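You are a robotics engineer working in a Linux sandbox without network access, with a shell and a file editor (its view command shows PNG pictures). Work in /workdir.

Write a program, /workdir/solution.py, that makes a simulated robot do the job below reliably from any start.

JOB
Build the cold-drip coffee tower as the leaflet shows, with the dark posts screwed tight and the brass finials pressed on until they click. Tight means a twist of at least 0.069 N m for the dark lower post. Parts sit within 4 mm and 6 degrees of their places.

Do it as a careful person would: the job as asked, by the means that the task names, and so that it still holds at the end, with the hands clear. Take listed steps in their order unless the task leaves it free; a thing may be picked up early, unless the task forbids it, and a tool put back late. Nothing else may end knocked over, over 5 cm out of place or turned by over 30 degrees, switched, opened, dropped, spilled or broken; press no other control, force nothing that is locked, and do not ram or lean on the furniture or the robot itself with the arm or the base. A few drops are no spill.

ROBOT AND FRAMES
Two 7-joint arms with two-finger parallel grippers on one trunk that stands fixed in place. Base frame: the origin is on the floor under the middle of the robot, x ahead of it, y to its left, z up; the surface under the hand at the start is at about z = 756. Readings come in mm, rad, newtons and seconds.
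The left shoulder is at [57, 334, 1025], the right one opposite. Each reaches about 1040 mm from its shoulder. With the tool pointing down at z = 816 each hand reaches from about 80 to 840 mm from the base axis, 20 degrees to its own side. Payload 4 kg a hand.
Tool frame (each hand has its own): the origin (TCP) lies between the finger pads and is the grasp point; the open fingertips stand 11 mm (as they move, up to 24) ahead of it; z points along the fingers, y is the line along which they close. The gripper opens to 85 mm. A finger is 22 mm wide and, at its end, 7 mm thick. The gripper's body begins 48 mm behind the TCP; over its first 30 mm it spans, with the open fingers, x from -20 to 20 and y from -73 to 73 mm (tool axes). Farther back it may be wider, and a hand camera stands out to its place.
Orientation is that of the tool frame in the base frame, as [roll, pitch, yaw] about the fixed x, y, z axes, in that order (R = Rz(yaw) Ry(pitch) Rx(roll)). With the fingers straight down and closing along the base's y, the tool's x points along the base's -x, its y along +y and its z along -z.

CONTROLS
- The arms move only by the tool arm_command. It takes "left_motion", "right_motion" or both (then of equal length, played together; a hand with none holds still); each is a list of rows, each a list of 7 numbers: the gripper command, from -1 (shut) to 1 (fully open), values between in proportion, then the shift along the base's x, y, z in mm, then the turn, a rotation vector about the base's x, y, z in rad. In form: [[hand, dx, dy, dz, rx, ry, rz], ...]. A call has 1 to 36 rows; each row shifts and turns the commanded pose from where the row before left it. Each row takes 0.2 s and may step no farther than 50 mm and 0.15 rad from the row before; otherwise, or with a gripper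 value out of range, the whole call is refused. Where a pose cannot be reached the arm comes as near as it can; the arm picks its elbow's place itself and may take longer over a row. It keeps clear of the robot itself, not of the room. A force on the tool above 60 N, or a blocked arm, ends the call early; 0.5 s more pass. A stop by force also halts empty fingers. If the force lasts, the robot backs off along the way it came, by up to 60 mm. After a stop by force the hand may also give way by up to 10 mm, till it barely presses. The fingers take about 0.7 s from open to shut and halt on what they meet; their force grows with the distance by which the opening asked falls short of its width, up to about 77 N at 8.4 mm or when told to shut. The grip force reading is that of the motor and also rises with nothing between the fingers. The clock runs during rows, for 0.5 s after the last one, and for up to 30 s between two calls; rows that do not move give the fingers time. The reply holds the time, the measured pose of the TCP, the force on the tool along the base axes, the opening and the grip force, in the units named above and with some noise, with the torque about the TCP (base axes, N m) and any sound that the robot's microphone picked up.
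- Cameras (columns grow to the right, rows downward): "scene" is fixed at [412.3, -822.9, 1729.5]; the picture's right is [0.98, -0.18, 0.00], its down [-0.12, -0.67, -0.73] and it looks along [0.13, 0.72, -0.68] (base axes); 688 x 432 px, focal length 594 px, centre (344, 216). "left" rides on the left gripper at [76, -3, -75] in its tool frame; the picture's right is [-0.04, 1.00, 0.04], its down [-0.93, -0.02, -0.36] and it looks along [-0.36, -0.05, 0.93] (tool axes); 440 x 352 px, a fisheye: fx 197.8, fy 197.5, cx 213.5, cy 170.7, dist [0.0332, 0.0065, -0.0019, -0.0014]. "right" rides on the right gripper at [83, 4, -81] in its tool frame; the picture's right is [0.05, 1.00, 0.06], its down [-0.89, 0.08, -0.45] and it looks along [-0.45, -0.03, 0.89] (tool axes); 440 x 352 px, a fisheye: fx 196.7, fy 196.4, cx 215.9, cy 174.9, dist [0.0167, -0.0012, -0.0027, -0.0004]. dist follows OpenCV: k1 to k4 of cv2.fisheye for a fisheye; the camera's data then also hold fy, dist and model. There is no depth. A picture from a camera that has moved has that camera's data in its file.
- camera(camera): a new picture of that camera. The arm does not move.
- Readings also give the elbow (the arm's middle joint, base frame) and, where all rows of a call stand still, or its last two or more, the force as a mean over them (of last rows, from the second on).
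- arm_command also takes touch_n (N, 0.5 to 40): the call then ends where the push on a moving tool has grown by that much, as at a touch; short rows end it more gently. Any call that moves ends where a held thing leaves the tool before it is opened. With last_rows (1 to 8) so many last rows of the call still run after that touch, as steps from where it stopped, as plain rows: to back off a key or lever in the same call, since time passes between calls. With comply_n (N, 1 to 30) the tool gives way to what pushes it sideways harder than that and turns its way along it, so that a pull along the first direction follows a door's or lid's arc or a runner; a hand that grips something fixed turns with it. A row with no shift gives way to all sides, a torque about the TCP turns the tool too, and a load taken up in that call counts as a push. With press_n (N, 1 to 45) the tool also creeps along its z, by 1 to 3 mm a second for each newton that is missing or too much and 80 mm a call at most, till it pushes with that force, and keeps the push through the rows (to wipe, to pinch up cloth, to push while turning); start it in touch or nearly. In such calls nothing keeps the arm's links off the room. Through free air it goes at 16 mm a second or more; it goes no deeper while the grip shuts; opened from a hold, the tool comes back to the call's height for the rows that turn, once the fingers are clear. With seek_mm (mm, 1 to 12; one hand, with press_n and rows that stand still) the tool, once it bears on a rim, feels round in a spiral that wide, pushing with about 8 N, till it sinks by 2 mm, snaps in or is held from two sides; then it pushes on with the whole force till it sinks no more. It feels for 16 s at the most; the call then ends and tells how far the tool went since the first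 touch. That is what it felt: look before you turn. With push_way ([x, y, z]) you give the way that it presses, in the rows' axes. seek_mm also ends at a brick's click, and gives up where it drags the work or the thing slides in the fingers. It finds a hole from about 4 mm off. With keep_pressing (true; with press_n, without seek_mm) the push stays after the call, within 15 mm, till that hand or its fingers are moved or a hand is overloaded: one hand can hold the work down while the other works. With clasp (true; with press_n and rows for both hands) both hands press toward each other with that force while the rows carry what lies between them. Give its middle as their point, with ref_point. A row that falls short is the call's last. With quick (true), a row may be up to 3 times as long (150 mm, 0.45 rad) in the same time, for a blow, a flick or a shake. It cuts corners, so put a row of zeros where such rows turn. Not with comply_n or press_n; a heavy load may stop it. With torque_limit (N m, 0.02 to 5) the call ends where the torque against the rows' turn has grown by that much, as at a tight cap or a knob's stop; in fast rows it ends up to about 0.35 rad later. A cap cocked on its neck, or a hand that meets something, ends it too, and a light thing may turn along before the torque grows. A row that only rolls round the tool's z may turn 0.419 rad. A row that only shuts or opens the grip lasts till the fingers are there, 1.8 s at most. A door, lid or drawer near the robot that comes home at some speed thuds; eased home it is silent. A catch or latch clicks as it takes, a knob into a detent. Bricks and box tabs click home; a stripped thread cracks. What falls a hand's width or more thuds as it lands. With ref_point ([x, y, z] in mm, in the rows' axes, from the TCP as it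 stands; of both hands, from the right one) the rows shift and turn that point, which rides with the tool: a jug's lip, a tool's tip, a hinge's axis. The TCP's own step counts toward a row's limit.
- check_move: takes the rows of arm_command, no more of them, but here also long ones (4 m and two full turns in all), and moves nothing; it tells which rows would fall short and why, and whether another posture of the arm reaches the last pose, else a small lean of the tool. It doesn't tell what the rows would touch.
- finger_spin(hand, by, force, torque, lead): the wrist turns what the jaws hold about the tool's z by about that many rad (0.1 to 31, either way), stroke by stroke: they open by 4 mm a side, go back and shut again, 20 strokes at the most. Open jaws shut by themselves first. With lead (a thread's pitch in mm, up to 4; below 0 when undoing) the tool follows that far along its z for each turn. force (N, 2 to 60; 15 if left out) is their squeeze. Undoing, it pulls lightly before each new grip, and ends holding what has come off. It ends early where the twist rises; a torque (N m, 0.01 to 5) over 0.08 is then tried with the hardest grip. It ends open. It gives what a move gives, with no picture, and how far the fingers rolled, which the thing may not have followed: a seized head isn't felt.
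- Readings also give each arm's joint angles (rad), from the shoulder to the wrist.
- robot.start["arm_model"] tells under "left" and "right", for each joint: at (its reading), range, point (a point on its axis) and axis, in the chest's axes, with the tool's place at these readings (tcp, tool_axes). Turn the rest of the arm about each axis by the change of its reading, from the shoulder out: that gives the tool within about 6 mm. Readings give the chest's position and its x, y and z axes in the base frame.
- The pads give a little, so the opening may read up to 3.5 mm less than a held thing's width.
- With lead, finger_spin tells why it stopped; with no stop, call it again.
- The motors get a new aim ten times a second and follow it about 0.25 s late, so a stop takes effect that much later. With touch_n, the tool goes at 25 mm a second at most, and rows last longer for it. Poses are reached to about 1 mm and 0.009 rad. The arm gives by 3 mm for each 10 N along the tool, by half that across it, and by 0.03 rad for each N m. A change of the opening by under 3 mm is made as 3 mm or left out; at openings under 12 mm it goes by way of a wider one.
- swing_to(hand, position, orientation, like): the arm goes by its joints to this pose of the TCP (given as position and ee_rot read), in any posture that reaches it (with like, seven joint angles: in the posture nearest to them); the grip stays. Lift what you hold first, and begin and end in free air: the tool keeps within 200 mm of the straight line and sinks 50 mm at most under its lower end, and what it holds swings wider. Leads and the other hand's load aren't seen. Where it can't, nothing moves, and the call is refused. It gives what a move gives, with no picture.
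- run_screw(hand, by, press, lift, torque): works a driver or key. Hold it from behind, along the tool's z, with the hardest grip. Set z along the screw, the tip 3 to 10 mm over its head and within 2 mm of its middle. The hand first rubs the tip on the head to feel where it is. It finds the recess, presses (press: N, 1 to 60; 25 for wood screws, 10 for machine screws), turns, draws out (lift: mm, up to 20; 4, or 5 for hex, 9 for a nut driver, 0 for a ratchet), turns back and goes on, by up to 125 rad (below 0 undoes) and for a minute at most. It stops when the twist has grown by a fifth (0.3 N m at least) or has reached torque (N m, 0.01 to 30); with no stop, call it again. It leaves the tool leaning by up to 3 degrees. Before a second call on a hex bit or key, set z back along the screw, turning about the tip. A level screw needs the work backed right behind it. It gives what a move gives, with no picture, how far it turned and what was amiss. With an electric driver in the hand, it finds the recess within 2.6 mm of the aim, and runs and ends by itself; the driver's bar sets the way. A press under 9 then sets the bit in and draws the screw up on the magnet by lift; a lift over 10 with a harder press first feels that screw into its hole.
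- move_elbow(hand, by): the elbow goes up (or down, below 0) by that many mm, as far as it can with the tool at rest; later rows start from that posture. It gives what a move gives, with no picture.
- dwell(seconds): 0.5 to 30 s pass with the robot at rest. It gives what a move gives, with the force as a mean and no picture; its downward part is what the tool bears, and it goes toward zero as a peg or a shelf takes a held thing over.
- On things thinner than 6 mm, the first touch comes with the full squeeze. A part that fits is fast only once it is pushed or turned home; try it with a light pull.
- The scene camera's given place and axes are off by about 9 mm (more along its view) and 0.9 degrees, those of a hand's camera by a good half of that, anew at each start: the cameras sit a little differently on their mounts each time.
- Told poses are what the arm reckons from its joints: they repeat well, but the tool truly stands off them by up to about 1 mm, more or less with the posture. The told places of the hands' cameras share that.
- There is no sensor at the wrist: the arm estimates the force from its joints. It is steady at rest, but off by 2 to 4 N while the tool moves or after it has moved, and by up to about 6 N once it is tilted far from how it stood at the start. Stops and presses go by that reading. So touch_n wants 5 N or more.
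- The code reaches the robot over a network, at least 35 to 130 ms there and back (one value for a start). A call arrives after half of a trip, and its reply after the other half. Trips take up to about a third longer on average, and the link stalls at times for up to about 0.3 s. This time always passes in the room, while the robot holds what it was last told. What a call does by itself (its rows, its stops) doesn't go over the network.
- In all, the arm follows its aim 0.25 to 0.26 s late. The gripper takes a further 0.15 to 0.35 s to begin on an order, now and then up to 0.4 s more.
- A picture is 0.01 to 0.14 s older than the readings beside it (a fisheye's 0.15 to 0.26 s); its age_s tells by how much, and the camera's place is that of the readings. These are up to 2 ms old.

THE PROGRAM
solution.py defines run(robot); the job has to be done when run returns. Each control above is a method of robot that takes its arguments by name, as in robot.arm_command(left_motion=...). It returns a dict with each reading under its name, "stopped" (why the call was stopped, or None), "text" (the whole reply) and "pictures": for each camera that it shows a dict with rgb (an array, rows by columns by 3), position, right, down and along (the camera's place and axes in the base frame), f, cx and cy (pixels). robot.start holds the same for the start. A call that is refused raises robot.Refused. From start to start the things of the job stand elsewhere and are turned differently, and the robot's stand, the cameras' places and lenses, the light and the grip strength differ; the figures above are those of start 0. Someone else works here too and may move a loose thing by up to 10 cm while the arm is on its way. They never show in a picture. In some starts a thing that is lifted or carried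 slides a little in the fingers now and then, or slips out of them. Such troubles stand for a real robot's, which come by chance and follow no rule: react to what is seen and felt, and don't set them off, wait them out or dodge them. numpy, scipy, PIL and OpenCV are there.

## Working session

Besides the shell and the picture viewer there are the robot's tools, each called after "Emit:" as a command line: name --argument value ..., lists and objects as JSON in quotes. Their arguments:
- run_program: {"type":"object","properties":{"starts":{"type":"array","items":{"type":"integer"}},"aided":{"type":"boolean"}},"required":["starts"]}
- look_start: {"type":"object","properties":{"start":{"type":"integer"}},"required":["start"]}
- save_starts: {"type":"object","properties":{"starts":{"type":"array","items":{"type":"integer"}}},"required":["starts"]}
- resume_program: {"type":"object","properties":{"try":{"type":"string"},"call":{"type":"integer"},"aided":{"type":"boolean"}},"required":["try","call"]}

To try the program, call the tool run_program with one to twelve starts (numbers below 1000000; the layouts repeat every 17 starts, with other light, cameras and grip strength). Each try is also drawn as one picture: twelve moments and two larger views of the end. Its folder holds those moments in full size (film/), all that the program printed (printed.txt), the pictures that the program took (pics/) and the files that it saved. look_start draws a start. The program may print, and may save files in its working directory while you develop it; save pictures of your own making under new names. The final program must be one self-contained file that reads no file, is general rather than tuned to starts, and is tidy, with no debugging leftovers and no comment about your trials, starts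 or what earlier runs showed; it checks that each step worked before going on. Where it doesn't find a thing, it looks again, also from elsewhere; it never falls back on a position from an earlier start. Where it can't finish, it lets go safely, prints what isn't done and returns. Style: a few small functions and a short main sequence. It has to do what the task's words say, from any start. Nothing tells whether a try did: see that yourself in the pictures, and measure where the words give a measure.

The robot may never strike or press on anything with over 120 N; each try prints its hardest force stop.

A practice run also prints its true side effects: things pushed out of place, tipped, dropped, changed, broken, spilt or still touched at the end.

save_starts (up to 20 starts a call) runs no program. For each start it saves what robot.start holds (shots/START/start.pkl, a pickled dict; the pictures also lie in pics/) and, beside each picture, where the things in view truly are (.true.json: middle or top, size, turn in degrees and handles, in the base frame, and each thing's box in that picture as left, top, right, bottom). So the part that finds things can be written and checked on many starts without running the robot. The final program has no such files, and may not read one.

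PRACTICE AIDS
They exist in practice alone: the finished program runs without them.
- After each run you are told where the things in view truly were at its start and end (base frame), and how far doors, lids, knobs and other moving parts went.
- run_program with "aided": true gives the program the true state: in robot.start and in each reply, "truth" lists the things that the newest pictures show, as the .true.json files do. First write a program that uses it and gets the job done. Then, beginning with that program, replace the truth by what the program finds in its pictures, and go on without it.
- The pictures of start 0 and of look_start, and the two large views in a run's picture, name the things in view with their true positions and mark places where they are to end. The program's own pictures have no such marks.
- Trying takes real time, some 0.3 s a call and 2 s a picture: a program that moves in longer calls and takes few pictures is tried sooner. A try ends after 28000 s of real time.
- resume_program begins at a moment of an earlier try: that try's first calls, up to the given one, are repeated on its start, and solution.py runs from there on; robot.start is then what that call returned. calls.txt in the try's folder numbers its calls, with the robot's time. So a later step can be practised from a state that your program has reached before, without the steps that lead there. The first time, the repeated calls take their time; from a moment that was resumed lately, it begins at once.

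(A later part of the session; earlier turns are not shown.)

View /workdir/dev/a.png

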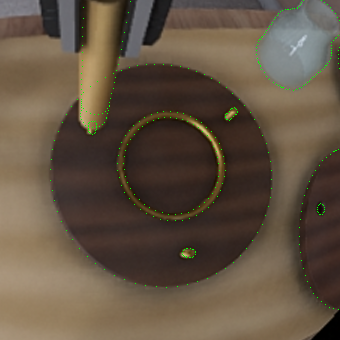

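```bash
cd /workdir && wc -l src/*.py && cat src/a_parts.py src/b_view.py src/c_find.py
```

```text
  251 src/a_parts.py
  140 src/b_view.py
  177 src/c_find.py
  153 src/d_arm.py
  260 src/e_bench.py
  106 src/f_work.py
  371 src/g_steps.py
 1458 total
"""Builds the cold-drip coffee tower.

Every part is a solid of revolution. Parts are found by fitting their outlines to pictures from the
hand cameras, which are first calibrated against each other's views. Lengths are in mm, angles in rad.
"""
import copy
import functools
import itertools
import re
from contextlib import suppress
from dataclasses import dataclass, replace

import cv2
import numpy as np
from scipy.linalg import block_diag
from scipy.optimize import least_squares
from scipy.spatial.transform import Rotation

X, Y, UP = np.eye(3)


def unit(v):
    return v / (np.linalg.norm(v, axis=-1, keepdims=True) + 1e-12)


def turn(rotvec):
    return Rotation.from_rotvec(rotvec).as_matrix()


def rotvec(R):
    return Rotation.from_matrix(R).as_rotvec()


def swing(axis):
    """The shortest rotation vector that takes the vertical to `axis`."""
    side = np.cross(UP, axis) + 1e-9 * X
    return unit(side) * np.arctan2(np.linalg.norm(side, axis=-1), axis[..., 2])[..., None]


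def heading(angle):
    return np.stack([np.cos(angle), np.sin(angle), np.zeros_like(angle)], -1)


def grid(*ranges):
    return np.stack(np.meshgrid(*ranges, indexing="ij"), -1).reshape(-1, len(ranges)).astype(float)


# ---------------------------------------------------------------- the parts

BRASS, DARK, PALE, GLASS, WHITE, BLACK = range(6)

# Sections from the foot up, at the kit's nominal size: bottom, top, bottom radius, top radius, material.
SECTIONS = {
    "base": [(4, 18.5, 84.2, 84.9, DARK), (18.5, 20.5, 84.9, 82.9, DARK)],
    "stud": [(1, 11.7, 2.8, 2.8, BRASS)],
    "dark post": [(0, 20.6, 8.1, 8.1, BRASS), (20.6, 106, 8.1, 8.1, DARK), (106, 142.5, 3.4, 3.4, BRASS)],
    "pale post": [(0, 108, 8.3, 8.3, PALE), (108, 126.3, 3.4, 3.4, BRASS)],
    "shelf": [(0, 9.2, 77.1, 77.4, DARK)],
    "carafe": [(0, 3.5, 30.5, 33.5, GLASS), (3.5, 45.5, 33.5, 33.6, GLASS), (45.5, 61.5, 33.6, 22, GLASS),
               (61.5, 77.2, 22, 22.2, GLASS)],
    "funnel": [(0, 10.4, 17.5, 18, WHITE), (10.4, 24.8, 25.2, 25.6, WHITE)],
    "chamber": [(0, 3, 17.5, 20.2, GLASS), (3, 18, 20.2, 20.2, GLASS), (18, 70, 27, 27, GLASS),
                (70, 80, 27.6, 27.6, BRASS)],
    "filter": [(0, 5.3, 15, 16.2, WHITE), (5.3, 78, 1.9, 1.9, WHITE), (78, 91.3, 6, 6, BLACK)],
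    "finial": [(0, 14.3, 9.5, 9.5, BRASS), (14.3, 19.5, 9.5, 7, BRASS), (19.5, 23.2, 7, 1, BRASS)],
    "globe": [(0, 3.5, 16.5, 19.5, GLASS), (3.5, 15, 19.5, 19.5, GLASS), (15, 24, 26.6, 34.3, GLASS),
              (24, 35, 34.3, 40.2, GLASS), (35, 52, 40.2, 40.5, GLASS), (52, 62, 40.5, 35.5, GLASS),
              (62, 73, 35.5, 25, GLASS), (73, 89.2, 25, 25.5, GLASS)],
    "lid": [(0, 7, 21, 21.5, DARK), (7, 12.3, 26.3, 26.2, DARK), (12.3, 27.5, 7.8, 7.8, BRASS)],
}
CORNERS = 62.2 * heading(np.arange(3) * 2 * np.pi / 3)

# Rings, rims and holes on a part's faces: x, y, z, radius, half the ring's thickness,
# and the sine of the least elevation from which it shows (below zero: from underneath).
MARKS = {
    "base": [(0, 0, 24.2, 37.3, -2.2, 0.2), (0, 0, 24.2, 37.3, 2.2, 0.2)],
    "shelf": [(0, 0, 7.4, 21.4, 0, 0.2)] + [(x, y, 8.5, 4.5, 0, 0.3) for x, y, _ in CORNERS],
    "funnel": [(0, 0, 24.8, 25.5, 0, 0.2), (0, 0, 4, 4.2, 0, 0.82)],
    "finial": [(0, 0, 0, 4, 0, -0.35)],
}


@dataclass(eq=False)
class Part:
    kind: str
    foot: np.ndarray
    R: np.ndarray
    scale: float

    @property
    def axis(self):
        return self.R[:, 2]

    @property
    def sections(self):
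        return np.array(SECTIONS[self.kind]) * ([self.scale] * 4 + [1])

    @property
    def height(self):
        return SECTIONS[self.kind][-1][1] * self.scale

    @property
    def radius(self):
        return self.sections[:, 2:4].max()

    @property
    def bulk(self):
        """Radius of a sphere about the middle that holds the part."""
        return np.hypot(self.radius, self.height / 2)

    @property
    def middle(self):
        return self.foot + self.axis * self.height / 2

    @property
    def lowest(self):
        s = self.sections
        return self.foot[2] + (s[:, :2] * self.axis[2] - s[:, 2:4] * np.hypot(*self.axis[:2])).min()

    @property
    def highest(self):
        s = self.sections
        return self.foot[2] + (s[:, :2] * self.axis[2] + s[:, 2:4] * np.hypot(*self.axis[:2])).max()

    @property
    def upright(self):
        return self.axis[2] > 0.998

    def surface(self):
        """Points spread over the part's sides."""
        rings = [(z0 + t * (z1 - z0), r0 + t * (r1 - r0)) for z0, z1, r0, r1, _ in SECTIONS[self.kind]
                 for t in np.linspace(0, 1, 2 + int((z1 - z0) / 15))]
        return self.at(np.vstack([z * UP + r * heading(np.linspace(0, 2 * np.pi, 5 + int(r / 3))[1:]) for z, r in rings]))

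    def at(self, point):
        """Where a point of the nominal part is."""
        return self.foot + np.asarray(point) * self.scale @ self.R.T

    def moved(self, shift, R=np.eye(3), about=np.zeros(3)):
        return replace(self, foot=about + shift + R @ (self.foot - about), R=R @ self.R)

    def resting(self, R, level):
        """The part turned about its middle to the axes R, and put on a level."""
        turned = self.moved(0, R @ self.R.T, self.middle)
        return turned.moved((level - turned.lowest) * UP)

    def shift_to(self, other):
        """How far the part's surface moves at the most on going to another pose."""
        return np.linalg.norm(other.surface() - self.surface(), axis=1).max()

    def distance(self, points):
        """Distance of points from the part's outside; below zero within it."""
        q = (points - self.foot) @ self.R
        rho, z = np.hypot(q[..., 0], q[..., 1])[..., None], q[..., 2:]
        z0, z1, r0, r1, _ = self.sections.T
        side = (rho - r0 - (r1 - r0) * np.clip((z - z0) / (z1 - z0), 0, 1)) * (z1 - z0) / np.hypot(z1 - z0, r1 - r0)
        end = np.maximum(z0 - z, z - z1)
        return (np.hypot(side.clip(0), end.clip(0)) + np.maximum(side, end).clip(None, 0)).min(-1)

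    def material_seen(self, eye, points, before=False):
        """The material that the rays from `eye` through (or only up to) `points` meet first; -1 for none."""
        e, d = (eye - self.foot) @ self.R, unit(points - eye) @ self.R
        z0, z1, r0, r1, material = self.sections.T
        dx, dy, dz = d[..., :1], d[..., 1:2], d[..., 2:] + 1e-9
        slope, flat = (r1 - r0) / (z1 - z0), dx * dx + dy * dy + 1e-12
        nearest = -(e[0] * dx + e[1] * dy) / flat
        miss = np.hypot(e[0] + nearest * dx, e[1] + nearest * dy)
        deepest = nearest + slope * dz * miss / np.sqrt(flat * np.maximum(flat - (slope * dz) ** 2, 1e-12))
        t0, t1 = (z0 - e[2]) / dz, (z1 - e[2]) / dz
        end = np.linalg.norm(points - eye, axis=-1, keepdims=True) - 3 if before else np.inf
        first, last = np.minimum(t0, t1).clip(0), np.maximum(t0, t1).clip(None, end)
        t = np.clip(deepest, first, last)
        hit = (np.hypot(e[0] + t * dx, e[1] + t * dy) < r0 + slope * (e[2] + t * dz - z0)) & (first < last)
        return np.where(hit.any(-1), material[np.where(hit, t0 + t1, np.inf).argmin(-1)], -1).astype(int)

    def outline(self, eye):
        """Points on the edges that show from `eye`, and the directions across these edges."""
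        e = (eye - self.foot) @ self.R
        sections = self.sections
        curves = [circle(e, 0, 0, z, r) for z, r in np.unique(sections[:, [0, 2, 1, 3]].reshape(-1, 2), axis=0)]
        for z0, z1, r0, r1, _ in sections:
            cos = (r0 + (r1 - r0) * (e[2] - z0) / (z1 - z0)) / (np.hypot(e[0], e[1]) + 1e-9)
            for sign in (-1, 1) if abs(cos) < 1 else ():
                out = heading(np.arctan2(e[1], e[0]) + sign * np.arccos(cos))
                start, along = r0 * out + z0 * UP, (r1 - r0) * out + (z1 - z0) * UP
                across = np.cross(along, unit(start - e))
                n = 1 + int(np.linalg.norm(across) / 2.5)
                curves.append((start + np.outer(np.arange(0.5, n) / n, along), np.tile(unit(across), (n, 1))))
        count = sum(len(points) for points, _ in curves)
        curves += [circle(e, *np.multiply(mark, self.scale))
                   for *mark, least in MARKS.get(self.kind, []) if unit(e - mark[:3])[2] / least > 1]
        points, across = (np.vstack(rows) @ self.R.T for rows in zip(*curves))
        points += self.foot
        one, other = self.material_seen(eye, np.array([points + 0.2 * across, points - 0.2 * across]))
        shows = (one != other) | (np.arange(len(points)) >= count)
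        return points[shows], across[shows]


def circle(eye, x, y, z, radius, thickness=0):
    """Points on the edge of a level ring as seen from `eye`, and the directions across that edge."""
    angles = np.linspace(0, 2 * np.pi, int(8 * np.sqrt(radius)), endpoint=False)
    points = [x, y, z] + radius * heading(angles)
    across = unit(np.cross(heading(angles + np.pi / 2), points - eye))
    return points + thickness * across, across


def studs(base):
    return [Part("stud", base.at(corner + 21 * UP), base.R, base.scale) for corner in CORNERS]


class Box:
    """An obstacle that spans from `low` to `high` in the axes `R` at `origin`."""

    def __init__(self, origin, R, low, high):
        self.middle, self.R, self.half = origin + R @ np.add(low, high) / 2, R, np.subtract(high, low) / 2
        self.bulk = np.linalg.norm(self.half)

    def distance(self, points):
        return np.linalg.norm((abs((points - self.middle) @ self.R) - self.half).clip(0), axis=-1)


# ---------------------------------------------------------------- the hand's shape

def fingertip(opening):
    """How far the fingertips stand ahead of the TCP."""
    return np.sqrt(57 ** 2 - (opening / 2 - 5.5) ** 2) - 32.5


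def balls(start, end, half_width, radius):
    """A strip of spheres (x, y, z, radius) from one (y, z) to another in the tool frame."""
    steps = np.linspace(start, end, 1 + int(np.ceil(np.linalg.norm(np.subtract(end, start)) / (1.3 * radius))))
    xs = np.linspace(radius - half_width, half_width - radius, 1 + int(np.ceil(1.5 * (half_width / radius - 1))))
    return [(x, y, z, radius) for x in xs for y, z in steps]


def hand_spheres(opening, lens):
    """Spheres that fill the gripper, its camera at `lens` and the wrist, in the tool frame."""
    y, tip = opening / 2, fingertip(opening)
    knuckle = (min(62, 53 + opening / 5), -66 - opening / 4.5)
    finger = np.array(balls((y + 3.5, tip - 3), (y + 3.5, tip - 8), 11.5, 3.5)
                      + balls((y + 7, tip - 13), (y + 7, tip - 36), 11.5, 7)
                      + balls((y + 7, tip - 45), (y + 24, tip - 51), 14, 7)
                      + balls((y + 24, tip - 51), knuckle, 14, 8)
                      + balls((y + 7, tip - 47), (13, -75), 20, 7)
                      + balls((0, -64), (26, -78), 21, 16))
    rest = ([(0, 0, z, 42) for z in range(-135, -310, -34)]
            + [(-45, y, z, 16) for y in (-7, 7) for z in (-95, -112)]
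            + [(62, y, -161, 23) for y in (-28, 0, 28)]
            + [(lens[0] + 7, lens[1], lens[2] - 17, 26)])
    return np.vstack([finger, finger * [1, -1, 1, 1], rest])


# ---------------------------------------------------------------- pictures

class View:
    """A picture from a hand camera. `error` is that camera's mounting error: a shift and a turn in its own axes."""

    def __init__(self, picture, tool, opening, error):
        self.picture, self.tool, self.opening = picture, tool, opening
        told = np.array([picture["right"], picture["down"], picture["along"]]).T
        self.told = np.array(picture["position"], float), Rotation.from_matrix(told).as_matrix()
        self.smooth = cv2.GaussianBlur(picture["rgb"].astype(np.float32), (0, 0), 0.6) + 12
        self.likeness = None
        self.correct(error)

    def camera(self, error):
        eye, R = self.told
        return eye + R @ error[:3], R @ turn(error[3:])

    def correct(self, error):
        self.error, (self.eye, self.R) = error, self.camera(error)
        self.open = np.zeros(self.smooth.shape[:2], np.float32)
        cv2.circle(self.open, (round(self.picture["cx"]), round(self.picture["cy"])), 213, 1, -1)
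        spheres = hand_spheres(self.opening, np.zeros(3))
        spheres = spheres[spheres[:, 3] < 20]
        centres = self.tool[0] + spheres[:, :3] @ self.tool[1].T
        sizes = 260 * spheres[:, 3] / np.linalg.norm(centres - self.eye, axis=1) + 4
        for (u, v), size in zip(self.project(centres), sizes):
            cv2.circle(self.open, (round(u), round(v)), round(size), 0, -1)

    def classify(self, board):
        """Rates each pixel's likeness to each material; points on the board give the light's colour."""
        tone = np.log(self.smooth) @ OPPONENT
        seen = sample(tone, self.project(board[self.shows(board)]))
        seen = seen if len(seen) > 20 else tone[self.open > 0]
        tone -= np.median(seen[seen[:, 0] >= np.percentile(seen[:, 0], 40)], 0)
        odds = []
        for mean, trend, spread in COLOURS:
            root = np.linalg.cholesky(np.outer(trend, trend) + np.diag(spread) ** 2)
            off = (((tone - mean) @ np.linalg.inv(root).T) ** 2).sum(-1)
            odds.append((1 + off / 8) ** -5.5 / np.linalg.det(root))
        self.likeness = np.dstack(np.sqrt(odds[:BLACK + 1] / np.max(odds, 0)) * self.open).astype(np.float32)

    def shows(self, points, others=()):
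        """Which points lie in the picture, hidden neither by the hand nor by other parts."""
        visible = sample(self.open, self.project(points)) > 0.99
        for other in others if len(points) else ():
            sight = unit(points - self.eye)
            if np.linalg.norm(np.cross(sight, other.middle - self.eye), axis=1).min() < other.bulk:
                hidden = other.material_seen(self.eye, points, before=True)
                visible &= hidden < 0
        return visible

    def stretch(self, angle):
        return np.polyval([*self.picture["dist"][::-1], 1], angle * angle)

    def project(self, points):
        q, p = (points - self.eye) @ self.R, self.picture
        off = np.hypot(q[..., 0], q[..., 1]) + 1e-9
        angle = np.minimum(np.arctan2(off, q[..., 2]), 1.6)
        return q[..., :2] * (angle * self.stretch(angle) / off)[..., None] * [p["f"], p["fy"]] + [p["cx"], p["cy"]]

    def rays(self, pixels):
        """Directions through pixels, in the camera's axes."""
        p = self.picture
        q = (pixels - [p["cx"], p["cy"]]) / [p["f"], p["fy"]]
        angle = off = np.linalg.norm(q, axis=-1, keepdims=True)
        for _ in range(8):
            angle = off / self.stretch(angle)
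        return np.concatenate([unit(q) * np.sin(angle), np.cos(angle)], -1)


# Turns log RGB into lightness, redness and yellowness.
OPPONENT = np.array([[1 / 3, 1, 0.5], [1 / 3, -1, 0.5], [1 / 3, 0, -1]], np.float32)

# Mean, main trend and spread of each material's colour beside the board's; then board, table and all else.
COLOURS = [
    ((-0.48, 0.11, 0.48), (-0.24, 0.06, 0.20), (0.22, 0.05, 0.05)),
    ((-0.77, 0.10, -0.02), (-0.14, 0.04, 0.08), (0.18, 0.035, 0.04)),
    ((-0.38, 0.09, 0.16), (-0.25, 0.035, 0.08), (0.22, 0.025, 0.04)),
    ((0.05, -0.15, -0.22), (-0.05, 0.03, 0.05), (0.14, 0.025, 0.04)),
    ((0.10, -0.11, -0.27), (-0.15, 0.03, 0.06), (0.23, 0.02, 0.04)),
    ((-0.80, -0.08, -0.25), (-0.12, 0.04, 0.09), (0.25, 0.025, 0.05)),
    ((-0.05, 0.00, 0.01), (-0.10, 0.018, 0.035), (0.15, 0.016, 0.025)),
    ((0.12, -0.01, -0.04), (-0.11, 0.03, 0.11), (0.18, 0.05, 0.05)),
    ((-0.30, 0.00, 0.00), (0.00, 0.00, 0.00), (1.00, 0.40, 0.60)),
]


def sample(image, pixels):
    flat = pixels.reshape(-1, 2).astype(np.float32)
    padded = np.pad(flat, ((0, 256 - len(flat) % 256), (0, 0))).reshape(-1, 256, 2)
    values = cv2.remap(image, padded, None, cv2.INTER_LINEAR).reshape(-1, *image.shape[2:])
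    return values[:len(flat)].reshape(pixels.shape[:-1] + image.shape[2:])


def features(view):
    grey = cv2.cvtColor(view.picture["rgb"], cv2.COLOR_RGB2GRAY)
    sift = cv2.SIFT_create(contrastThreshold=0.01, enable_precise_upscale=True)
    keys, patterns = sift.detectAndCompute(grey, view.open.astype(np.uint8))
    return view.rays(np.array([k.pt for k in keys])), np.sqrt(patterns / patterns.sum(1, keepdims=True))


def mismatch(pair, error):
    """By how many pixels the matched rays of two views miss each other."""
    (eye_a, Ra), (eye_b, Rb) = pair[0].camera(error), pair[1].camera(error)
    a, b, baseline = pair[2] @ Ra.T, pair[3] @ Rb.T, unit(eye_b - eye_a)
    na, nb = np.cross(baseline, a), np.cross(baseline, b)
    return pair[0].picture["f"] * (na * b).sum(1) / np.sqrt((na * na + nb * nb).sum(1))


def calibrate(views):
    """The mounting error with which the views of one camera agree best, and their matched rays."""
    error, pairs = np.zeros(6), []
    for (one, (rays_a, a)), (other, (rays_b, b)) in itertools.combinations([(v, features(v)) for v in views], 2):
        if np.linalg.norm(one.eye - other.eye) > 30:
            found = [m for m, second in cv2.BFMatcher().knnMatch(a, b, k=2) if m.distance < 0.82 * second.distance]
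            a, b = rays_a[[m.queryIdx for m in found]], rays_b[[m.trainIdx for m in found]]
            likely = abs(mismatch((one, other, a, b), error)) < 15
            pairs.append((one, other, a[likely], b[likely]))
    for tolerance in (4, 1.2, 0.4):
        error = least_squares(lambda e: np.concatenate([mismatch(pair, e) for pair in pairs]), error,
                              loss="cauchy", f_scale=tolerance, x_scale=[1, 1, 1, 0.003, 0.003, 0.003]).x
    for view in views:
        view.correct(error)
    return error, pairs



def triangulate(pairs):
    """The points in which matched rays meet."""
    points = []
    for pair in pairs:
        one, other = pair[:2]
        a, b = pair[2] @ one.R.T, pair[3] @ other.R.T
        normal = np.cross(a, b)
        parallax = np.linalg.norm(normal, axis=1) + 1e-9
        depth = (np.cross(other.eye - one.eye, b) * normal).sum(1) / parallax ** 2
        good = (abs(mismatch(pair, one.error)) < 0.7) & (parallax > 0.15) & (depth > 100)
        points.append(one.eye + depth[good, None] * a[good])
    return np.vstack(points)

# ---------------------------------------------------------------- fitting and finding

def edges(view, group, others, reach):
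    """Looks for the picture's edges within `reach` pixels of a group's outline.

    Gives the outline points, their pixel shift for each mm, the edges' offsets and how surely each is an edge.
    """
    outlines = []
    for part in group:
        points, across = part.outline(view.eye)
        visible = view.shows(points, [other for other in (*group, *others) if other is not part])
        outlines.append((points[visible], across[visible]))
    points, across = map(np.vstack, zip(*outlines))
    pixels = view.project(points)
    slopes = view.project(points[:, None] + np.eye(3)) - pixels[:, None]
    along = unit(np.einsum("ni,nij->nj", np.cross(across, points - view.eye), slopes))
    normal = along[:, ::-1] * [1, -1]
    offsets = np.arange(-round(2 * reach) - 2, round(2 * reach) + 3) / 2
    line = pixels[:, None] + offsets[:, None] * normal[:, None]
    one, other = (sample(view.smooth, line + side * along[:, None]) @ OPPONENT for side in (-0.8, 0.8))
    weight = [1, 1.5, 1.3] / ((one + other)[..., :1].mean(1, keepdims=True) / 2 + 10)
    strength = np.linalg.norm(((one + other)[:, 2:] - (one + other)[:, :-2]) / 2 * weight, axis=-1)
    askew = np.linalg.norm((one - other)[:, 1:-1] / 1.6 * weight, axis=-1)
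    before, here, after = strength[:, :-2], strength[:, 1:-1], strength[:, 2:]
    peaks = here * (here >= before) * (here >= after)
    best = np.arange(len(points)), (np.sqrt(peaks) * np.exp(-0.7 * (offsets[2:-2] / reach) ** 2)).argmax(1)
    fine = 0.25 * (before - after)[best] / ((before + after - 2 * here)[best] - 1e-9)
    sure = peaks[best] ** 2 / (peaks[best] ** 2 + 4 * askew[:, 1:-1][best] ** 2 + 0.035 ** 2)
    return points, np.einsum("nij,nj->ni", slopes, normal), offsets[2:-2][best[1]] + fine.clip(-0.3, 0.3), sure


# How far a fit may go: shifts along x, y and z, turns about them, and the change of size.
FREE = (20, 20, 20, 0.5, 0.5, 0.5, 1e-6)
SLIDING = (20, 20, 0.05, 1e-5, 1e-5, 0.5, 1e-6)
SIZING = (20, 20, 20, 1e-5, 1e-5, 0.5, 0.05)
NUDGED = (2, 2, 0.05, 1e-5, 1e-5, 0.003, 1e-6)
SEATED = (5, 5, 5, 0.1, 0.1, 1e-5, 1e-6)


def fit(group, views, others, freedom, reach=3, axes=np.eye(3), trust=0):
    """Moves a group of parts as one until its outline lies on the views' edges.

    Also gives the share of the outline that does, which tends to `trust` where little of it shows.
    """
    stiffness = block_diag(axes, axes, 1) / freedom
    total, prior = np.zeros(7), stiffness @ stiffness.T
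    while True:
        centre, matrix, vector, supported, counted = group[0].middle, prior.copy(), -prior @ total, 0.3 * trust, 0.3
        for view in views:
            points, slope, offset, sure = edges(view, group, others, max(reach, 1.5))
            rows = np.c_[slope, np.cross(points - centre, slope), (slope * (points - centre)).sum(1)]
            weight = sure / (1 + (offset / (0.6 * max(reach, 1.5))) ** 2) ** 2 * 200 / (len(points) + 50)
            matrix += rows.T * weight @ rows
            vector += rows.T * weight @ offset
            supported += (sure / (1 + (offset / 1.1) ** 4)).sum() / (len(points) + 30)
            counted += len(points) / (len(points) + 30)
        step = np.linalg.solve(matrix, vector) * 1.3
        total += step
        group = [part.moved(step[:3] + step[6] * (part.foot - centre), turn(step[3:6]), centre) for part in group]
        group = [replace(part, scale=part.scale * (1 + step[6])) for part in group]
        reach *= 0.9 if np.linalg.norm(step[:3]) > 0.7 else 0.75
        if reach < 1:
            return group, supported / counted


@functools.cache
def probes(kind):
    """Points in and round a nominal part, the material that each tests for, and what its presence counts."""
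    found = []
    sections = SECTIONS[kind]
    sizes = [np.sqrt((z1 - z0 + r0) * r0) for z0, z1, r0, _, _ in sections]
    for (z0, z1, r0, r1, material), size in zip(sections, sizes):
        n = int(np.ceil(16 * size / sum(sizes)))
        beside = 1.1 * max(s[2] for s in sections if s[4] == material) + 7
        for t in np.arange(0.5, n) / n:
            out, height, r = heading(1.2 * len(found)), (z0 + t * (z1 - z0)) * UP, r0 + t * (r1 - r0)
            found += [(*(height + max(r - 5, 0) * out), material, 1), (*(height - beside * out), material, -0.6)]
    found = np.array(found)
    return found[:, :3], found[:, 3].astype(int), found[:, 4] * 2 / len(found)


def likeness(views, points):
    """How much the points look like each material, as a mean over the views, near ones counting more."""
    total, weights = 0, 0.15
    for view in views:
        pixels, weight = view.project(points), 1 / (1 + (((points - view.eye) / 350) ** 2).sum(-1) ** 2)
        total = total + weight[..., None] * sample(view.likeness, pixels)
        weights = weights + weight * sample(view.open, pixels)
    return (total / weights[..., None]).astype(np.float32)


def nearest_views(views, point, count=7):
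    showing = [view for view in views if view.shows(point + grid([-15, 15], [-15, 15], [0])).any()]
    return sorted(showing, key=lambda view: np.linalg.norm(view.eye - point))[:count]


def with_best_turn(part, views):
    """A base or shelf turned so that its three corners lie on the studs or holes."""
    angles = np.radians(np.arange(0, 360, 2))
    height = 27 if part.kind == "base" else 8
    ring = [part.at(r * heading(angles) + height * UP) for r in (62, 51, 72)]
    if part.kind == "base":
        signal = likeness(views, ring[0])[:, BRASS]
    else:
        signal = 0
        for view in views:
            on, inner, outer = (np.log(sample(view.smooth, view.project(r)).mean(-1) + 1) for r in ring)
            signal = signal + view.shows(ring[0]) * np.minimum(abs(on - inner), abs(on - outer)).clip(0, 0.4)
    signal = signal.reshape(3, -1).sum(0)
    best = angles[(signal + 0.7 * (np.roll(signal, 1) + np.roll(signal, -1))).argmax()]
    return replace(part, R=part.R @ turn(best * UP))


class Space:
    """A box over the table, cut into cells whose colours are known from the views."""
    CELL = 4

    def __init__(self, views, low, high):
        self.views, self.low = views, np.array(low)
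        xs, ys, zs = (np.arange(a, b, self.CELL) for a, b in zip(low, high))
        self.cells = np.array([likeness(views, grid(xs, ys, [z])).T.reshape(-1, len(xs), len(ys)) for z in zs])

    def matches(self, part):
        """The shifts over the table at which the part's colours agree best with the cells, and how well."""
        points, materials, counts = probes(part.kind)
        cells = np.round((part.at(points) - [*part.middle[:2], self.low[2]]) / self.CELL).astype(int)
        agreement = sum(np.float32(count) * np.roll(self.cells[np.clip(k, 0, len(self.cells) - 1), material], (-i, -j), (0, 1))
                        for (i, j, k), material, count in zip(cells, materials, counts))
        i, j = np.nonzero((agreement > 0.1) & (agreement == cv2.dilate(agreement, np.ones((5, 5)))))
        return (self.low + self.CELL * np.c_[i, j, i] - part.middle) * [1, 1, 0], agreement[i, j]

    def guesses(self, kind, scale, levels, axes, known):
        """Likely poses of a part that rests on one of the levels with one of the axes, the best first."""
        found = []
        for level, R in itertools.product(levels, turn(swing(axes))):
            part = Part(kind, np.zeros(3), R, scale).resting(R, level)
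            shifts, scores = self.matches(part)
            found.append((part.middle + shifts, np.tile(part.axis, (len(scores), 1)), scores))
        middles, axes, scores = map(np.concatenate, zip(*found))
        for other in known:
            scores[other.distance(middles) < 3] = 0
        while scores.any():
            k = scores.argmax()
            yield Part(kind, middles[k] - axes[k] * part.height / 2, turn(swing(axes[k])), scale)
            apart, askew = (np.linalg.norm(rows - rows[k], axis=1) for rows in (middles, axes))
            scores[apart < 10 + part.radius] *= 0.93
            scores[apart + askew * part.bulk < 7 + 0.3 * part.radius] = 0


def refine(part, views, others, freedom):
    """Fits one part to the views that show it best, and rates the result by its edges and its colours."""
    views = nearest_views(views, part.middle)
    if not views:
        return part, 0
    (part,), support = fit([part], views, others, freedom, 3 + part.radius / 15)
    if part.kind in ("base", "shelf"):
        part = with_best_turn(part, views)
        (part, *_), support = fit([part] + (studs(part) if part.kind == "base" else []), views, others, freedom, 2.5)
    points, materials, counts = probes(part.kind)
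    colour = likeness(views, part.at(points))[np.arange(len(points)), materials] @ counts
    return part, support * np.clip(colour / 0.3, 0, 1)


def leaflet_box(points):
    """The leaflet and the room behind it, from points of which most lie on its face."""
    a, b, c = points[np.random.default_rng(0).integers(len(points), size=(3, 600))]
    near = abs(((points - a[:, None]) * unit(np.cross(b - a, c - a))[:, None]).sum(-1)) < 4
    near[np.linalg.norm(np.cross(b - a, c - a), axis=1) < 500] = False
    points = points[near[near.sum(1).argmax()]]
    middle = points.mean(0)
    normal = np.linalg.svd(points - middle, full_matrices=False)[2][2]
    normal *= np.sign(normal[2])
    along = unit(np.cross(UP, normal))
    R = np.array([along, np.cross(normal, along), normal]).T
    low, high = np.percentile((points - middle) @ R, [0.3, 99.7], axis=0) * [1, 1, 0]
    return Box(middle, R, low - [35, 150, 150], high + [35, 50, 0])
```

```bash
cd /workdir && cat src/d_arm.py src/e_bench.py
```

```text
# ---------------------------------------------------------------- the arms

SHOULDER, UPPER_ARM, FOREARM, HAND = np.array([60, 330, 1025]), 420.8, 314.4, 309
DOWN = np.diag([-1.0, 1, -1])


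class Setback(Exception):
    """A step did not go as planned."""


def attitude(yaw, tilt):
    """The tool pointing down, turned about the vertical and tilted about the line along which it closes."""
    return turn(np.multiply.outer(yaw, UP)) @ DOWN @ turn(np.multiply.outer(tilt, Y))


def gap_between(pose, other):
    return np.linalg.norm(pose[0] - other[0]) + 100 * np.linalg.norm(pose[1] - other[1])


class Arm:
    """One arm. A pose is a pair: the TCP's position and the tool's rotation matrix; a path is a pair of arrays."""

    def __init__(self, robot, side):
        self.robot, self.side = robot, side
        self.mirror = np.array([1, 1 if side == "left" else -1, 1])
        scene = robot.start["pictures"]["scene"]
        rests = np.array([(340, 540, 1180), (215, 640, 1180)]) * self.mirror
        self.rest = min(rests, key=lambda rest: unit(rest + 100 * UP - scene["position"]) @ scene["along"]), attitude(np.pi, 0)
        self.grip = self.opening = 85  # the width that is asked for now, and the one at which the fingers let go
        self.camera_error, self.aim, self.snaps = np.zeros(6), None, 0
        self.load = self.image = None  # the part that is held, in the tool frame: as it lies and as it appears
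        self.read(robot.start)
        self.lens = (robot.start["pictures"][side]["position"] - self.position) @ self.R

    @property
    def holds(self):
        return self.width > self.grip + 3

    def read(self, reply):
        """Takes the readings, and keeps the reckoned aim within the arm's accuracy of them."""
        self.position, self.angles = (np.array(reply[f"{self.side}_{key}"]) for key in ("position", "joint angles"))
        self.R = Rotation.from_euler("xyz", reply[f"{self.side}_ee_rot"]).as_matrix()
        self.width = reply[f"{self.side}_width"]
        self.snaps += bool(re.search("heard.*(snap|click)", reply["text"]))
        position, R = (self.position, self.R) if self.aim is None or reply["stopped"] else self.aim
        self.aim = (self.position + 0.8 * (position - self.position).clip(-0.5, 0.5),
                    turn(0.8 * rotvec(R @ self.R.T).clip(-0.0045, 0.0045)) @ self.R)

    def call(self, control, **arguments):
        """Uses one of the robot's controls; gives why it was stopped, if it was."""
        try:
            reply = getattr(self.robot, control)(**arguments)
        except self.robot.Refused as refusal:
            self.aim = self.position, self.R
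            raise Setback(f"{control} was refused: {refusal}") from refusal
        self.read(reply)
        return reply["stopped"] or ""

    def follow(self, poses, **options):
        """Goes through poses, one in each row, up to their end or to a stop."""
        for first in range(0, len(poses), 36):
            rows = []
            for position, R in poses[first:first + 36]:
                rows.append([self.grip / 42.5 - 1, *(position - self.aim[0]), *rotvec(R @ self.aim[1].T)])
                self.aim = position, R
            stopped = self.call("arm_command", **{f"{self.side}_motion": np.array(rows).tolist()}, **options)
            if stopped:
                break
        return stopped

    def move(self, position, step, **options):
        return self.follow(list(zip(*self.path(self.aim, (position, self.aim[1]), step))), **options)

    def reach(self, *poses):
        """Moves through free air from pose to pose, and makes sure of coming to rest at the last."""
        rows = []
        for start, end in zip((self.aim, *poses), poses):
            if gap_between(start, end) > 0.3:
                rows += [*zip(*self.path(start, end)), end]
        stopped = rows and self.follow(rows + rows[-1:])
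        if stopped or gap_between((self.position, self.R), poses[-1]) > 8:
            raise Setback(stopped or "the arm fell short")

    def push(self, rows, force, **options):
        return self.follow([self.aim] * rows, press_n=force, push_way=[0, 0, -1], **options)

    def set_grip(self, width):
        self.grip = np.clip(width, 0, 85)
        self.follow([self.aim])

    def look(self):
        picture = self.robot.camera(camera=self.side)["pictures"][self.side]
        return View(picture, (self.position, self.R), self.width, self.camera_error)

    def tour(self, origin, axes, poses):
        """Takes views from those of the poses that are in reach, and goes back to rest."""
        views = []
        for *place, yaw, tilt in poses:
            pose = origin + axes @ (place * self.mirror), attitude(*np.radians([yaw * self.mirror[1], tilt]))
            if self.slack(*self.path(self.aim, pose)).min() > 0:
                self.reach(pose)
                views.append(self.look())
        self.reach(self.rest)
        return views

    def swing_to(self, position, R):
        """Goes to a pose by the joints, into the posture with the elbow up."""
        self.call("swing_to", hand=self.side, position=position.tolist(), like=self.joints(position, R).tolist(),
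                  orientation=Rotation.from_matrix(R).as_euler("xyz").tolist())

    def unwind(self):
        """Rolls the wrist to the middle of its range."""
        position, R = self.aim
        self.follow([(position, R @ turn(-roll * self.mirror[1] * UP)) for roll in np.linspace(0, self.angles[6], 25)])

    def ease(self):
        """Brings the elbow back up; an arm that has got contorted is raised and swung to rest."""
        with suppress(Setback):
            if abs(self.angles[2]) > 1.6:
                self.move(self.position + 150 * UP, 30)
                self.swing_to(*self.rest)
            elif abs(self.angles[2]) > 0.5:
                self.call("move_elbow", hand=self.side, by=150)

    def joints(self, position, R):
        """The joint angles for a pose, with the elbow straight up."""
        x, y, z = np.moveaxis((position - HAND * R[..., 2]) * self.mirror - SHOULDER, -1, 0)
        cos = (x * x + y * y + z * z - UPPER_ARM ** 2 - FOREARM ** 2) / (2 * UPPER_ARM * FOREARM)
        pan, elbow = np.arctan2(y, x), np.arccos(np.clip(cos, -1, 1))
        lean = np.arctan2(np.hypot(x, y), z) - np.arctan2(FOREARM * np.sin(elbow), UPPER_ARM + FOREARM * np.cos(elbow))
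        W = (turn(np.multiply.outer(-lean - elbow, Y)) @ turn(np.multiply.outer(-pan, UP))
             @ (R * np.outer(self.mirror, self.mirror)))
        return np.stack([-pan, lean, 0 * pan, elbow, np.arctan2(W[..., 1, 2], W[..., 0, 2]),
                         np.arccos(W[..., 2, 2].clip(-1, 1)), np.arctan2(-W[..., 2, 1], W[..., 2, 0])], -1)

    def slack(self, position, R):
        """By how much the tightest joint stays within its comfortable range; below zero if it does not."""
        angles = self.joints(position, R)
        return np.minimum(angles - [-1.3, -0.4, -1, 0.35, -2, 0.25, -2.6], [1.25, 1.6, 1, 2.4, 2, 1.95, 2.6] - angles).min(-1)

    def path(self, start, end, step=30):
        """The straight path between two poses, on which the wrist rolls the way that its range allows."""
        ends = []
        for position, R in (start, end):
            lean, angles = swing(-R[:, 2]), self.joints(position, R)
            yaw = rotvec(turn(-lean) @ R @ DOWN)[2]
            windings = np.round((self.mirror[1] * (np.pi - angles[0] - angles[6]) - yaw) / (2 * np.pi))
            ends.append(np.r_[position, lean, UP * (yaw + 2 * np.pi * windings)])
        shift, lean, yaw = np.linalg.norm((ends[1] - ends[0]).reshape(3, 3), axis=1)
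        steps = np.linspace(*ends, 2 + int(max(shift / step, (lean + yaw) / 0.145)))[1:]
        return steps[:, :3], turn(steps[:, 3:6]) @ turn(steps[:, 6:]) @ DOWN


# ---------------------------------------------------------------- the bench

# How many there are of each loose part, and how far from upright it can come to rest.
KIT = {"shelf": (2, 0.5), "globe": (1, 2.1), "carafe": (1, 2.1), "chamber": (1, 2.1), "dark post": (3, 2),
       "lid": (1, np.pi), "funnel": (1, np.pi), "pale post": (3, 2), "filter": (1, 2), "finial": (3, 1.9)}
# The corners of the kit's board, from the middle of the base.
BOARD = np.array([(-137, -379, -50), (175, 379, 0)])

# Poses of the left hand (x, y, z, yaw and tilt in degrees) for a first look at the table; the right one mirrors them.
OVERVIEW = [(540, 220, 1000, 260, -30), (500, 180, 1000, 180, -15), (620, 120, 1000, 170, 35),
            (560, 140, 1000, 90, 25), (520, 80, 1000, 90, -30), (500, 100, 1000, 20, -35)]
# Likewise for a look at the parts beside the base, in the base's axes.
SIDE_VIEWS = [(-20, 270, 230, 50, -10), (0, 200, 230, 110, 0), (80, 250, 230, 180, 25), (20, 300, 240, 260, 0)]


def clearance(spheres, positions, Rs, obstacles, floor):
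    """For each pose, the least gap between spheres in the tool frame and the obstacles or the floor."""
    centres = positions[:, None] + spheres[:, :3] @ Rs.transpose(0, 2, 1)
    gaps = np.minimum(centres[..., 2] - floor, 100)
    for obstacle in obstacles:
        near = ((centres - obstacle.middle) ** 2).sum(-1) < (obstacle.bulk + spheres[:, 3] + 30) ** 2
        if near.any():
            gaps[near] = np.minimum(gaps[near], obstacle.distance(centres[near]))
    return (gaps - spheres[:, 3]).min(1)


def across(one, other):
    """The level distance between two points."""
    return np.linalg.norm((one - other)[..., :2], axis=-1)


class Bench:
    """The two arms, and what is known of the things on the table."""

    def __init__(self, robot):
        self.arms = [Arm(robot, side) for side in ("left", "right")]  # the one that worked last comes first
        self.home = None  # the base as it stood at first; the board goes by it
        self.table = None
        self.fixed, self.built, self.loose = [], [], []
        self.risers = []  # where the board is not flat
        self.grasps = []  # those tried for the present step
        self.inserted = False  # whether the present step's part is in the tower

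    @property
    def parts(self):
        return self.built + self.loose

    @property
    def summit(self):
        """The point on the tower's axis that is level with its top."""
        return np.r_[self.built[0].foot[:2], max(part.highest for part in self.built)]

    @property
    def levels(self):
        """The heights on which a part may rest: table, board, the risers under the shelves, and the tower's floors."""
        floors = [part.highest for part in self.built if part.kind in ("base", "shelf")]
        return [self.table, self.home.foot[2], self.home.at(11.3 * UP)[2], *floors]

    def floor(self, part):
        return min(part.lowest, self.home.foot[2] + 2)

    def besides(self, *parts):
        return [other for other in self.parts if other not in parts]

    def missing(self, kind):
        return KIT[kind][0] - sum(part.kind == kind for part in self.parts)

    # Moving about

    def body(self, arm):
        hand = hand_spheres(max(arm.width, arm.grip), arm.lens)
        return np.vstack([hand, np.pad(arm.load.surface(), ((0, 0), (0, 1)))]) if arm.load else hand

    def hover(self, spheres, position, R, *ignored):
        """The lowest pose straight above a given one that is clear of the tower and of any part on the board."""
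        positions = position + np.outer(np.arange(0, 400, 5), UP)
        gaps = clearance(spheres, positions, R[None], self.fixed + self.besides(*ignored), self.home.at(143 * UP)[2])
        return positions[np.argmax(np.minimum.accumulate(gaps[::-1])[::-1] > 18)], R

    def route(self, arm, position, R):
        """Poses that lead up, across and down to a pose, round what is in the way."""
        spheres = self.body(arm)
        start, end = self.hover(spheres, *arm.aim), self.hover(spheres, position, R)
        positions, Rs = arm.path(start, end)
        detours = sorted(grid([0, -90, -180], [0], [0, 50, 100, 160]), key=np.linalg.norm)
        for detour, share in itertools.product(detours, (0.5, 0.2, 0.8)):
            via = positions[int(share * len(Rs))] + detour, Rs[int(share * len(Rs))]
            path = [np.concatenate(halves) for halves in zip(arm.path(start, via), arm.path(via, end))]
            if (arm.slack(*path).min() > min(arm.slack(*start), arm.slack(*end), 0) - 0.1
                    and clearance(spheres, *path, self.fixed + self.parts, 0).min() > 14):
                return [start, via, end, (position, R)] if detour.any() else [start, end, (position, R)]
        raise Setback("there is no free way for the arm")

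    def travel(self, arm, position, R):
        """Takes a hand to a pose, with the other arm out of the way."""
        if arm is not self.arms[0]:
            self.travel(self.arms[0], *self.arms[0].rest)
            self.arms.reverse()
        arm.reach(*self.route(arm, position, R))

    def rise(self, arm):
        """Takes a hand straight up from among the things, slowly at first."""
        top = self.hover(self.body(arm), *arm.aim)
        near = arm.aim[0] + min(top[0][2] - arm.aim[0][2], 25) * UP, arm.aim[1]
        stopped = arm.follow([*zip(*arm.path(arm.aim, near, 5)), *zip(*arm.path(near, top))])
        if stopped and arm.load:
            raise Setback(stopped)
        if not arm.load:
            arm.ease()

    # Looking

    def look(self, arm):
        view = arm.look()
        view.classify(self.home.at(grid(*np.linspace(*BOARD, 30)[1:-1, :2].T, [0])))
        return view

    def look_round(self, point, arm):
        """Three views of a point, between which a hand above it rolls; the given arm takes them if it can."""
        for arm, lean in itertools.product([arm, *self.arms], (0, 0.15, 0.3, 0.45, 0.6)):
            away = unit((point - SHOULDER * arm.mirror) * [1, 1, 0])
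            Rs = turn(lean * np.cross(away, UP)) @ attitude(np.arctan2(-away[1], -away[0]) + np.linspace(-2, 2, 9), 0)
            start = point - Rs[0, :, 2] * max(self.home.at(170 * UP)[2] - point[2], 45) / np.cos(lean)
            position = np.max([self.hover(self.body(arm), start, R)[0] for R in Rs], 0)
            if arm.slack(position, Rs).min() > 0.05:
                Rs, views = min(Rs[::4], Rs[::-4], key=lambda Rs: len(arm.path(arm.aim, (arm.aim[0], Rs[0]))[0])), []
                for R in Rs:
                    self.travel(arm, position, R)
                    views.append(self.look(arm))
                return views
        raise Setback("no hand can look there")

    def survey(self):
        """Calibrates the cameras and finds the base, the table, the leaflet and the loose parts."""
        views = {arm: [] for arm in self.arms}
        for arm in self.arms:
            arm.reach(((arm.position + arm.rest[0]) / 2 * [1, 1, 0] + 1150 * UP, arm.R))
            arm.swing_to(*arm.rest)
        origin, R = np.zeros(3), np.eye(3)
        for poses in (OVERVIEW, SIDE_VIEWS):
            pairs = []
            for arm in self.arms:
                views[arm] += arm.tour(origin, R, poses)
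                arm.camera_error, matched = calibrate(views[arm])
                pairs += matched
            every_view = sum(views.values(), [])
            self.home = find_base(every_view)
            origin, R = self.home.foot, self.home.R
        points = triangulate(pairs)
        u, v, z = ((points - origin) @ R).T
        self.table = origin[2] + np.median(z[(np.hypot(u, v) < 500) & (abs(z + 12) < 7)])
        self.fixed = [Box(origin, R, *BOARD * self.home.scale),
                      leaflet_box(points[(np.hypot(u, v) < 600) & (u > 150) & (abs(z - 185) < 165)])]
        self.built, self.loose = [self.home, *studs(self.home)], []
        self.search(every_view, origin + 40 * X, (340, 500))
        self.risers = [part.foot for part in self.loose if part.kind == "shelf"]

    def follow_tower(self, arm):
        """Looks where the tower stands now, as it slides and turns easily; gives the views."""
        views = self.look_round(self.summit, arm)
        finds, foot = [fit(self.built, views, self.loose, SLIDING, 5)], self.built[0].foot
        if rating(finds[0]) < 0.52:
            with suppress(Setback):
                shift = (find_base(views).foot - foot) * [1, 1, 0]
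                finds += [fit([part.moved(shift, R, foot) for part in self.built], views, self.loose, SLIDING, 5)
                          for R in turn(np.outer(np.arange(-1.5, 0.6, 0.15), UP))]
        built, support = max(finds, key=rating)
        log("tower", built[0].foot - self.built[0].foot, np.degrees(rotvec(built[0].R @ self.built[0].R.T))[2], support, truth_error(built[0]))  #DBG
        if support < 0.3:
            raise Setback("the tower does not look as it should")
        self.built = built
        return views

    def revisit(self, point, arm):
        """Looks from near at the loose parts round a point, and there for those that are missing."""
        low, high = BOARD * self.home.scale * 0.85
        above_board = self.home.foot + self.home.R @ np.clip((point - self.home.foot) @ self.home.R, low, high)
        views = self.look_round(np.r_[above_board[:2], point[2]], arm)
        for part in [part for part in self.loose if across(part.middle, point) < 130]:
            seen, score = self.settle(part, views)
            log("  revisit", part.kind, seen.foot - part.foot, score, truth_error(seen), quiet=score > 0.4 and part.upright)  #DBG
            self.loose.remove(part)
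            if score > 0.3:
                self.loose.append(seen)
        self.search(views, point, (170, 170))

    def hunt(self, point):
        """Goes over the table, from a point outward, as long as any part is missing."""
        for place in sorted(self.home.at(grid([-60, 150], [-300, -140, 150, 330], [0])), key=lambda p: across(p, point)):
            if any(map(self.missing, KIT)):
                self.revisit(place, min(self.arms, key=lambda arm: across(arm.rest[0], place)))

    def search(self, views, centre, half):
        """Searches a rectangle of the table for the parts that are missing: first standing, then in any pose."""
        if not any(map(self.missing, KIT)):
            return
        space = Space(views, [*centre[:2] - half, self.table - 2], [*centre[:2] + half, self.summit[2] + 125])
        for kind in filter(self.missing, KIT):
            self.take_best(space, kind, UP[None], 0.5)
        for kind in filter(self.missing, KIT):
            z = np.arange(1, np.cos(KIT[kind][1]), -1 / 120)
            self.take_best(space, kind, heading(2.4 * np.arange(len(z))) * np.sqrt(1 - z * z)[:, None] + np.outer(z, UP), 0.36)
            self.take_best(space, kind, UP[None], 0.36)

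    def take_best(self, space, kind, axes, least):
        """Accepts the best finds of a kind that neither float nor lie within other parts."""
        count, freedom = (8, SLIDING) if len(axes) == 1 else (16, FREE)
        guesses = space.guesses(kind, self.home.scale, self.levels, axes, self.fixed[1:] + self.parts)
        finds = [refine(guess, space.views, self.parts, freedom)
                 for guess in itertools.islice(guesses, count * (self.missing(kind) + 1))]
        for part, score in sorted(finds, key=rating, reverse=True):
            if self.missing(kind) and score > least - 0.1 and self.possible(part):
                part, score = self.settle(part, space.views)
                if score > least:
                    log("  found", part.kind, part.middle, np.degrees(np.arccos(min(1, part.axis[2]))), score, truth_error(part), quiet=score > 0.5 and part.upright and len(self.built) == 4)  #DBG
                    self.loose.append(part)

    def possible(self, part, *ignored):
        outer, inner = (min(other.distance(points).min() for other in self.besides(*ignored))
                        for points in (part.surface(), 0.7 * part.surface() + 0.3 * part.middle))
        return (inner > -1 and (outer < 5 or self.table - 4 < part.lowest < self.home.foot[2] + 16)
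                and part.axis[2] > np.cos(KIT[part.kind][1]) - 0.1)

    def settle(self, part, views):
        """The best of the ways in which a part seen there may rest, with its rating; leaning counts against it."""
        round_about = heading(np.arctan2(*part.axis[1::-1]) + np.arange(8) * np.pi / 4)
        leaning = [part.axis, -part.axis, *unit(UP + 0.37 * round_about)]
        levels = [level for level in self.levels if abs(level - part.lowest) < 14] or [part.lowest]
        finds = [(part, 0)]
        for axes, freedom, penalty in (([UP], SLIDING, 0), (round_about, SLIDING, 0.02), (leaning, FREE, 0.04 + 1.5 / part.bulk)):
            for axis, level in itertools.product(axes, levels):
                if not part.upright or axis[2] > 0.5 or part.kind == "finial":
                    seen, score = refine(part.resting(turn(swing(axis)), level), views, self.besides(part), freedom)
                    finds.append((seen, (score - penalty) * self.possible(seen, part)))
            if part.upright and max(map(rating, finds)) > 0.57:
                break
        return max(finds, key=rating)


def rating(candidate):
    return candidate[1]


def least_turn(R):
    """The smallest turn about the vertical that does to the tower's three corners what R does."""
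    return turn(((rotvec(R)[2] + np.pi / 3) % (2 * np.pi / 3) - np.pi / 3) * UP)


def find_base(views):
    """The base, with the kit's size and with its x axis pointing away from the robot."""
    for view in views:
        view.classify(grid(np.arange(450, 720, 15), np.arange(-300, 350, 15), [765]))
    space = Space(views, (250, -450, 740), (850, 450, 820))
    guesses = itertools.islice(space.guesses("base", 1.02, [755, 770], UP[None], []), 6)
    base, score = max((refine(guess, views, [], SIZING) for guess in guesses), key=rating, default=(None, 0))
    if score < 0.45:
        raise Setback("the base was not found")
    return replace(base, R=least_turn(base.R))
```

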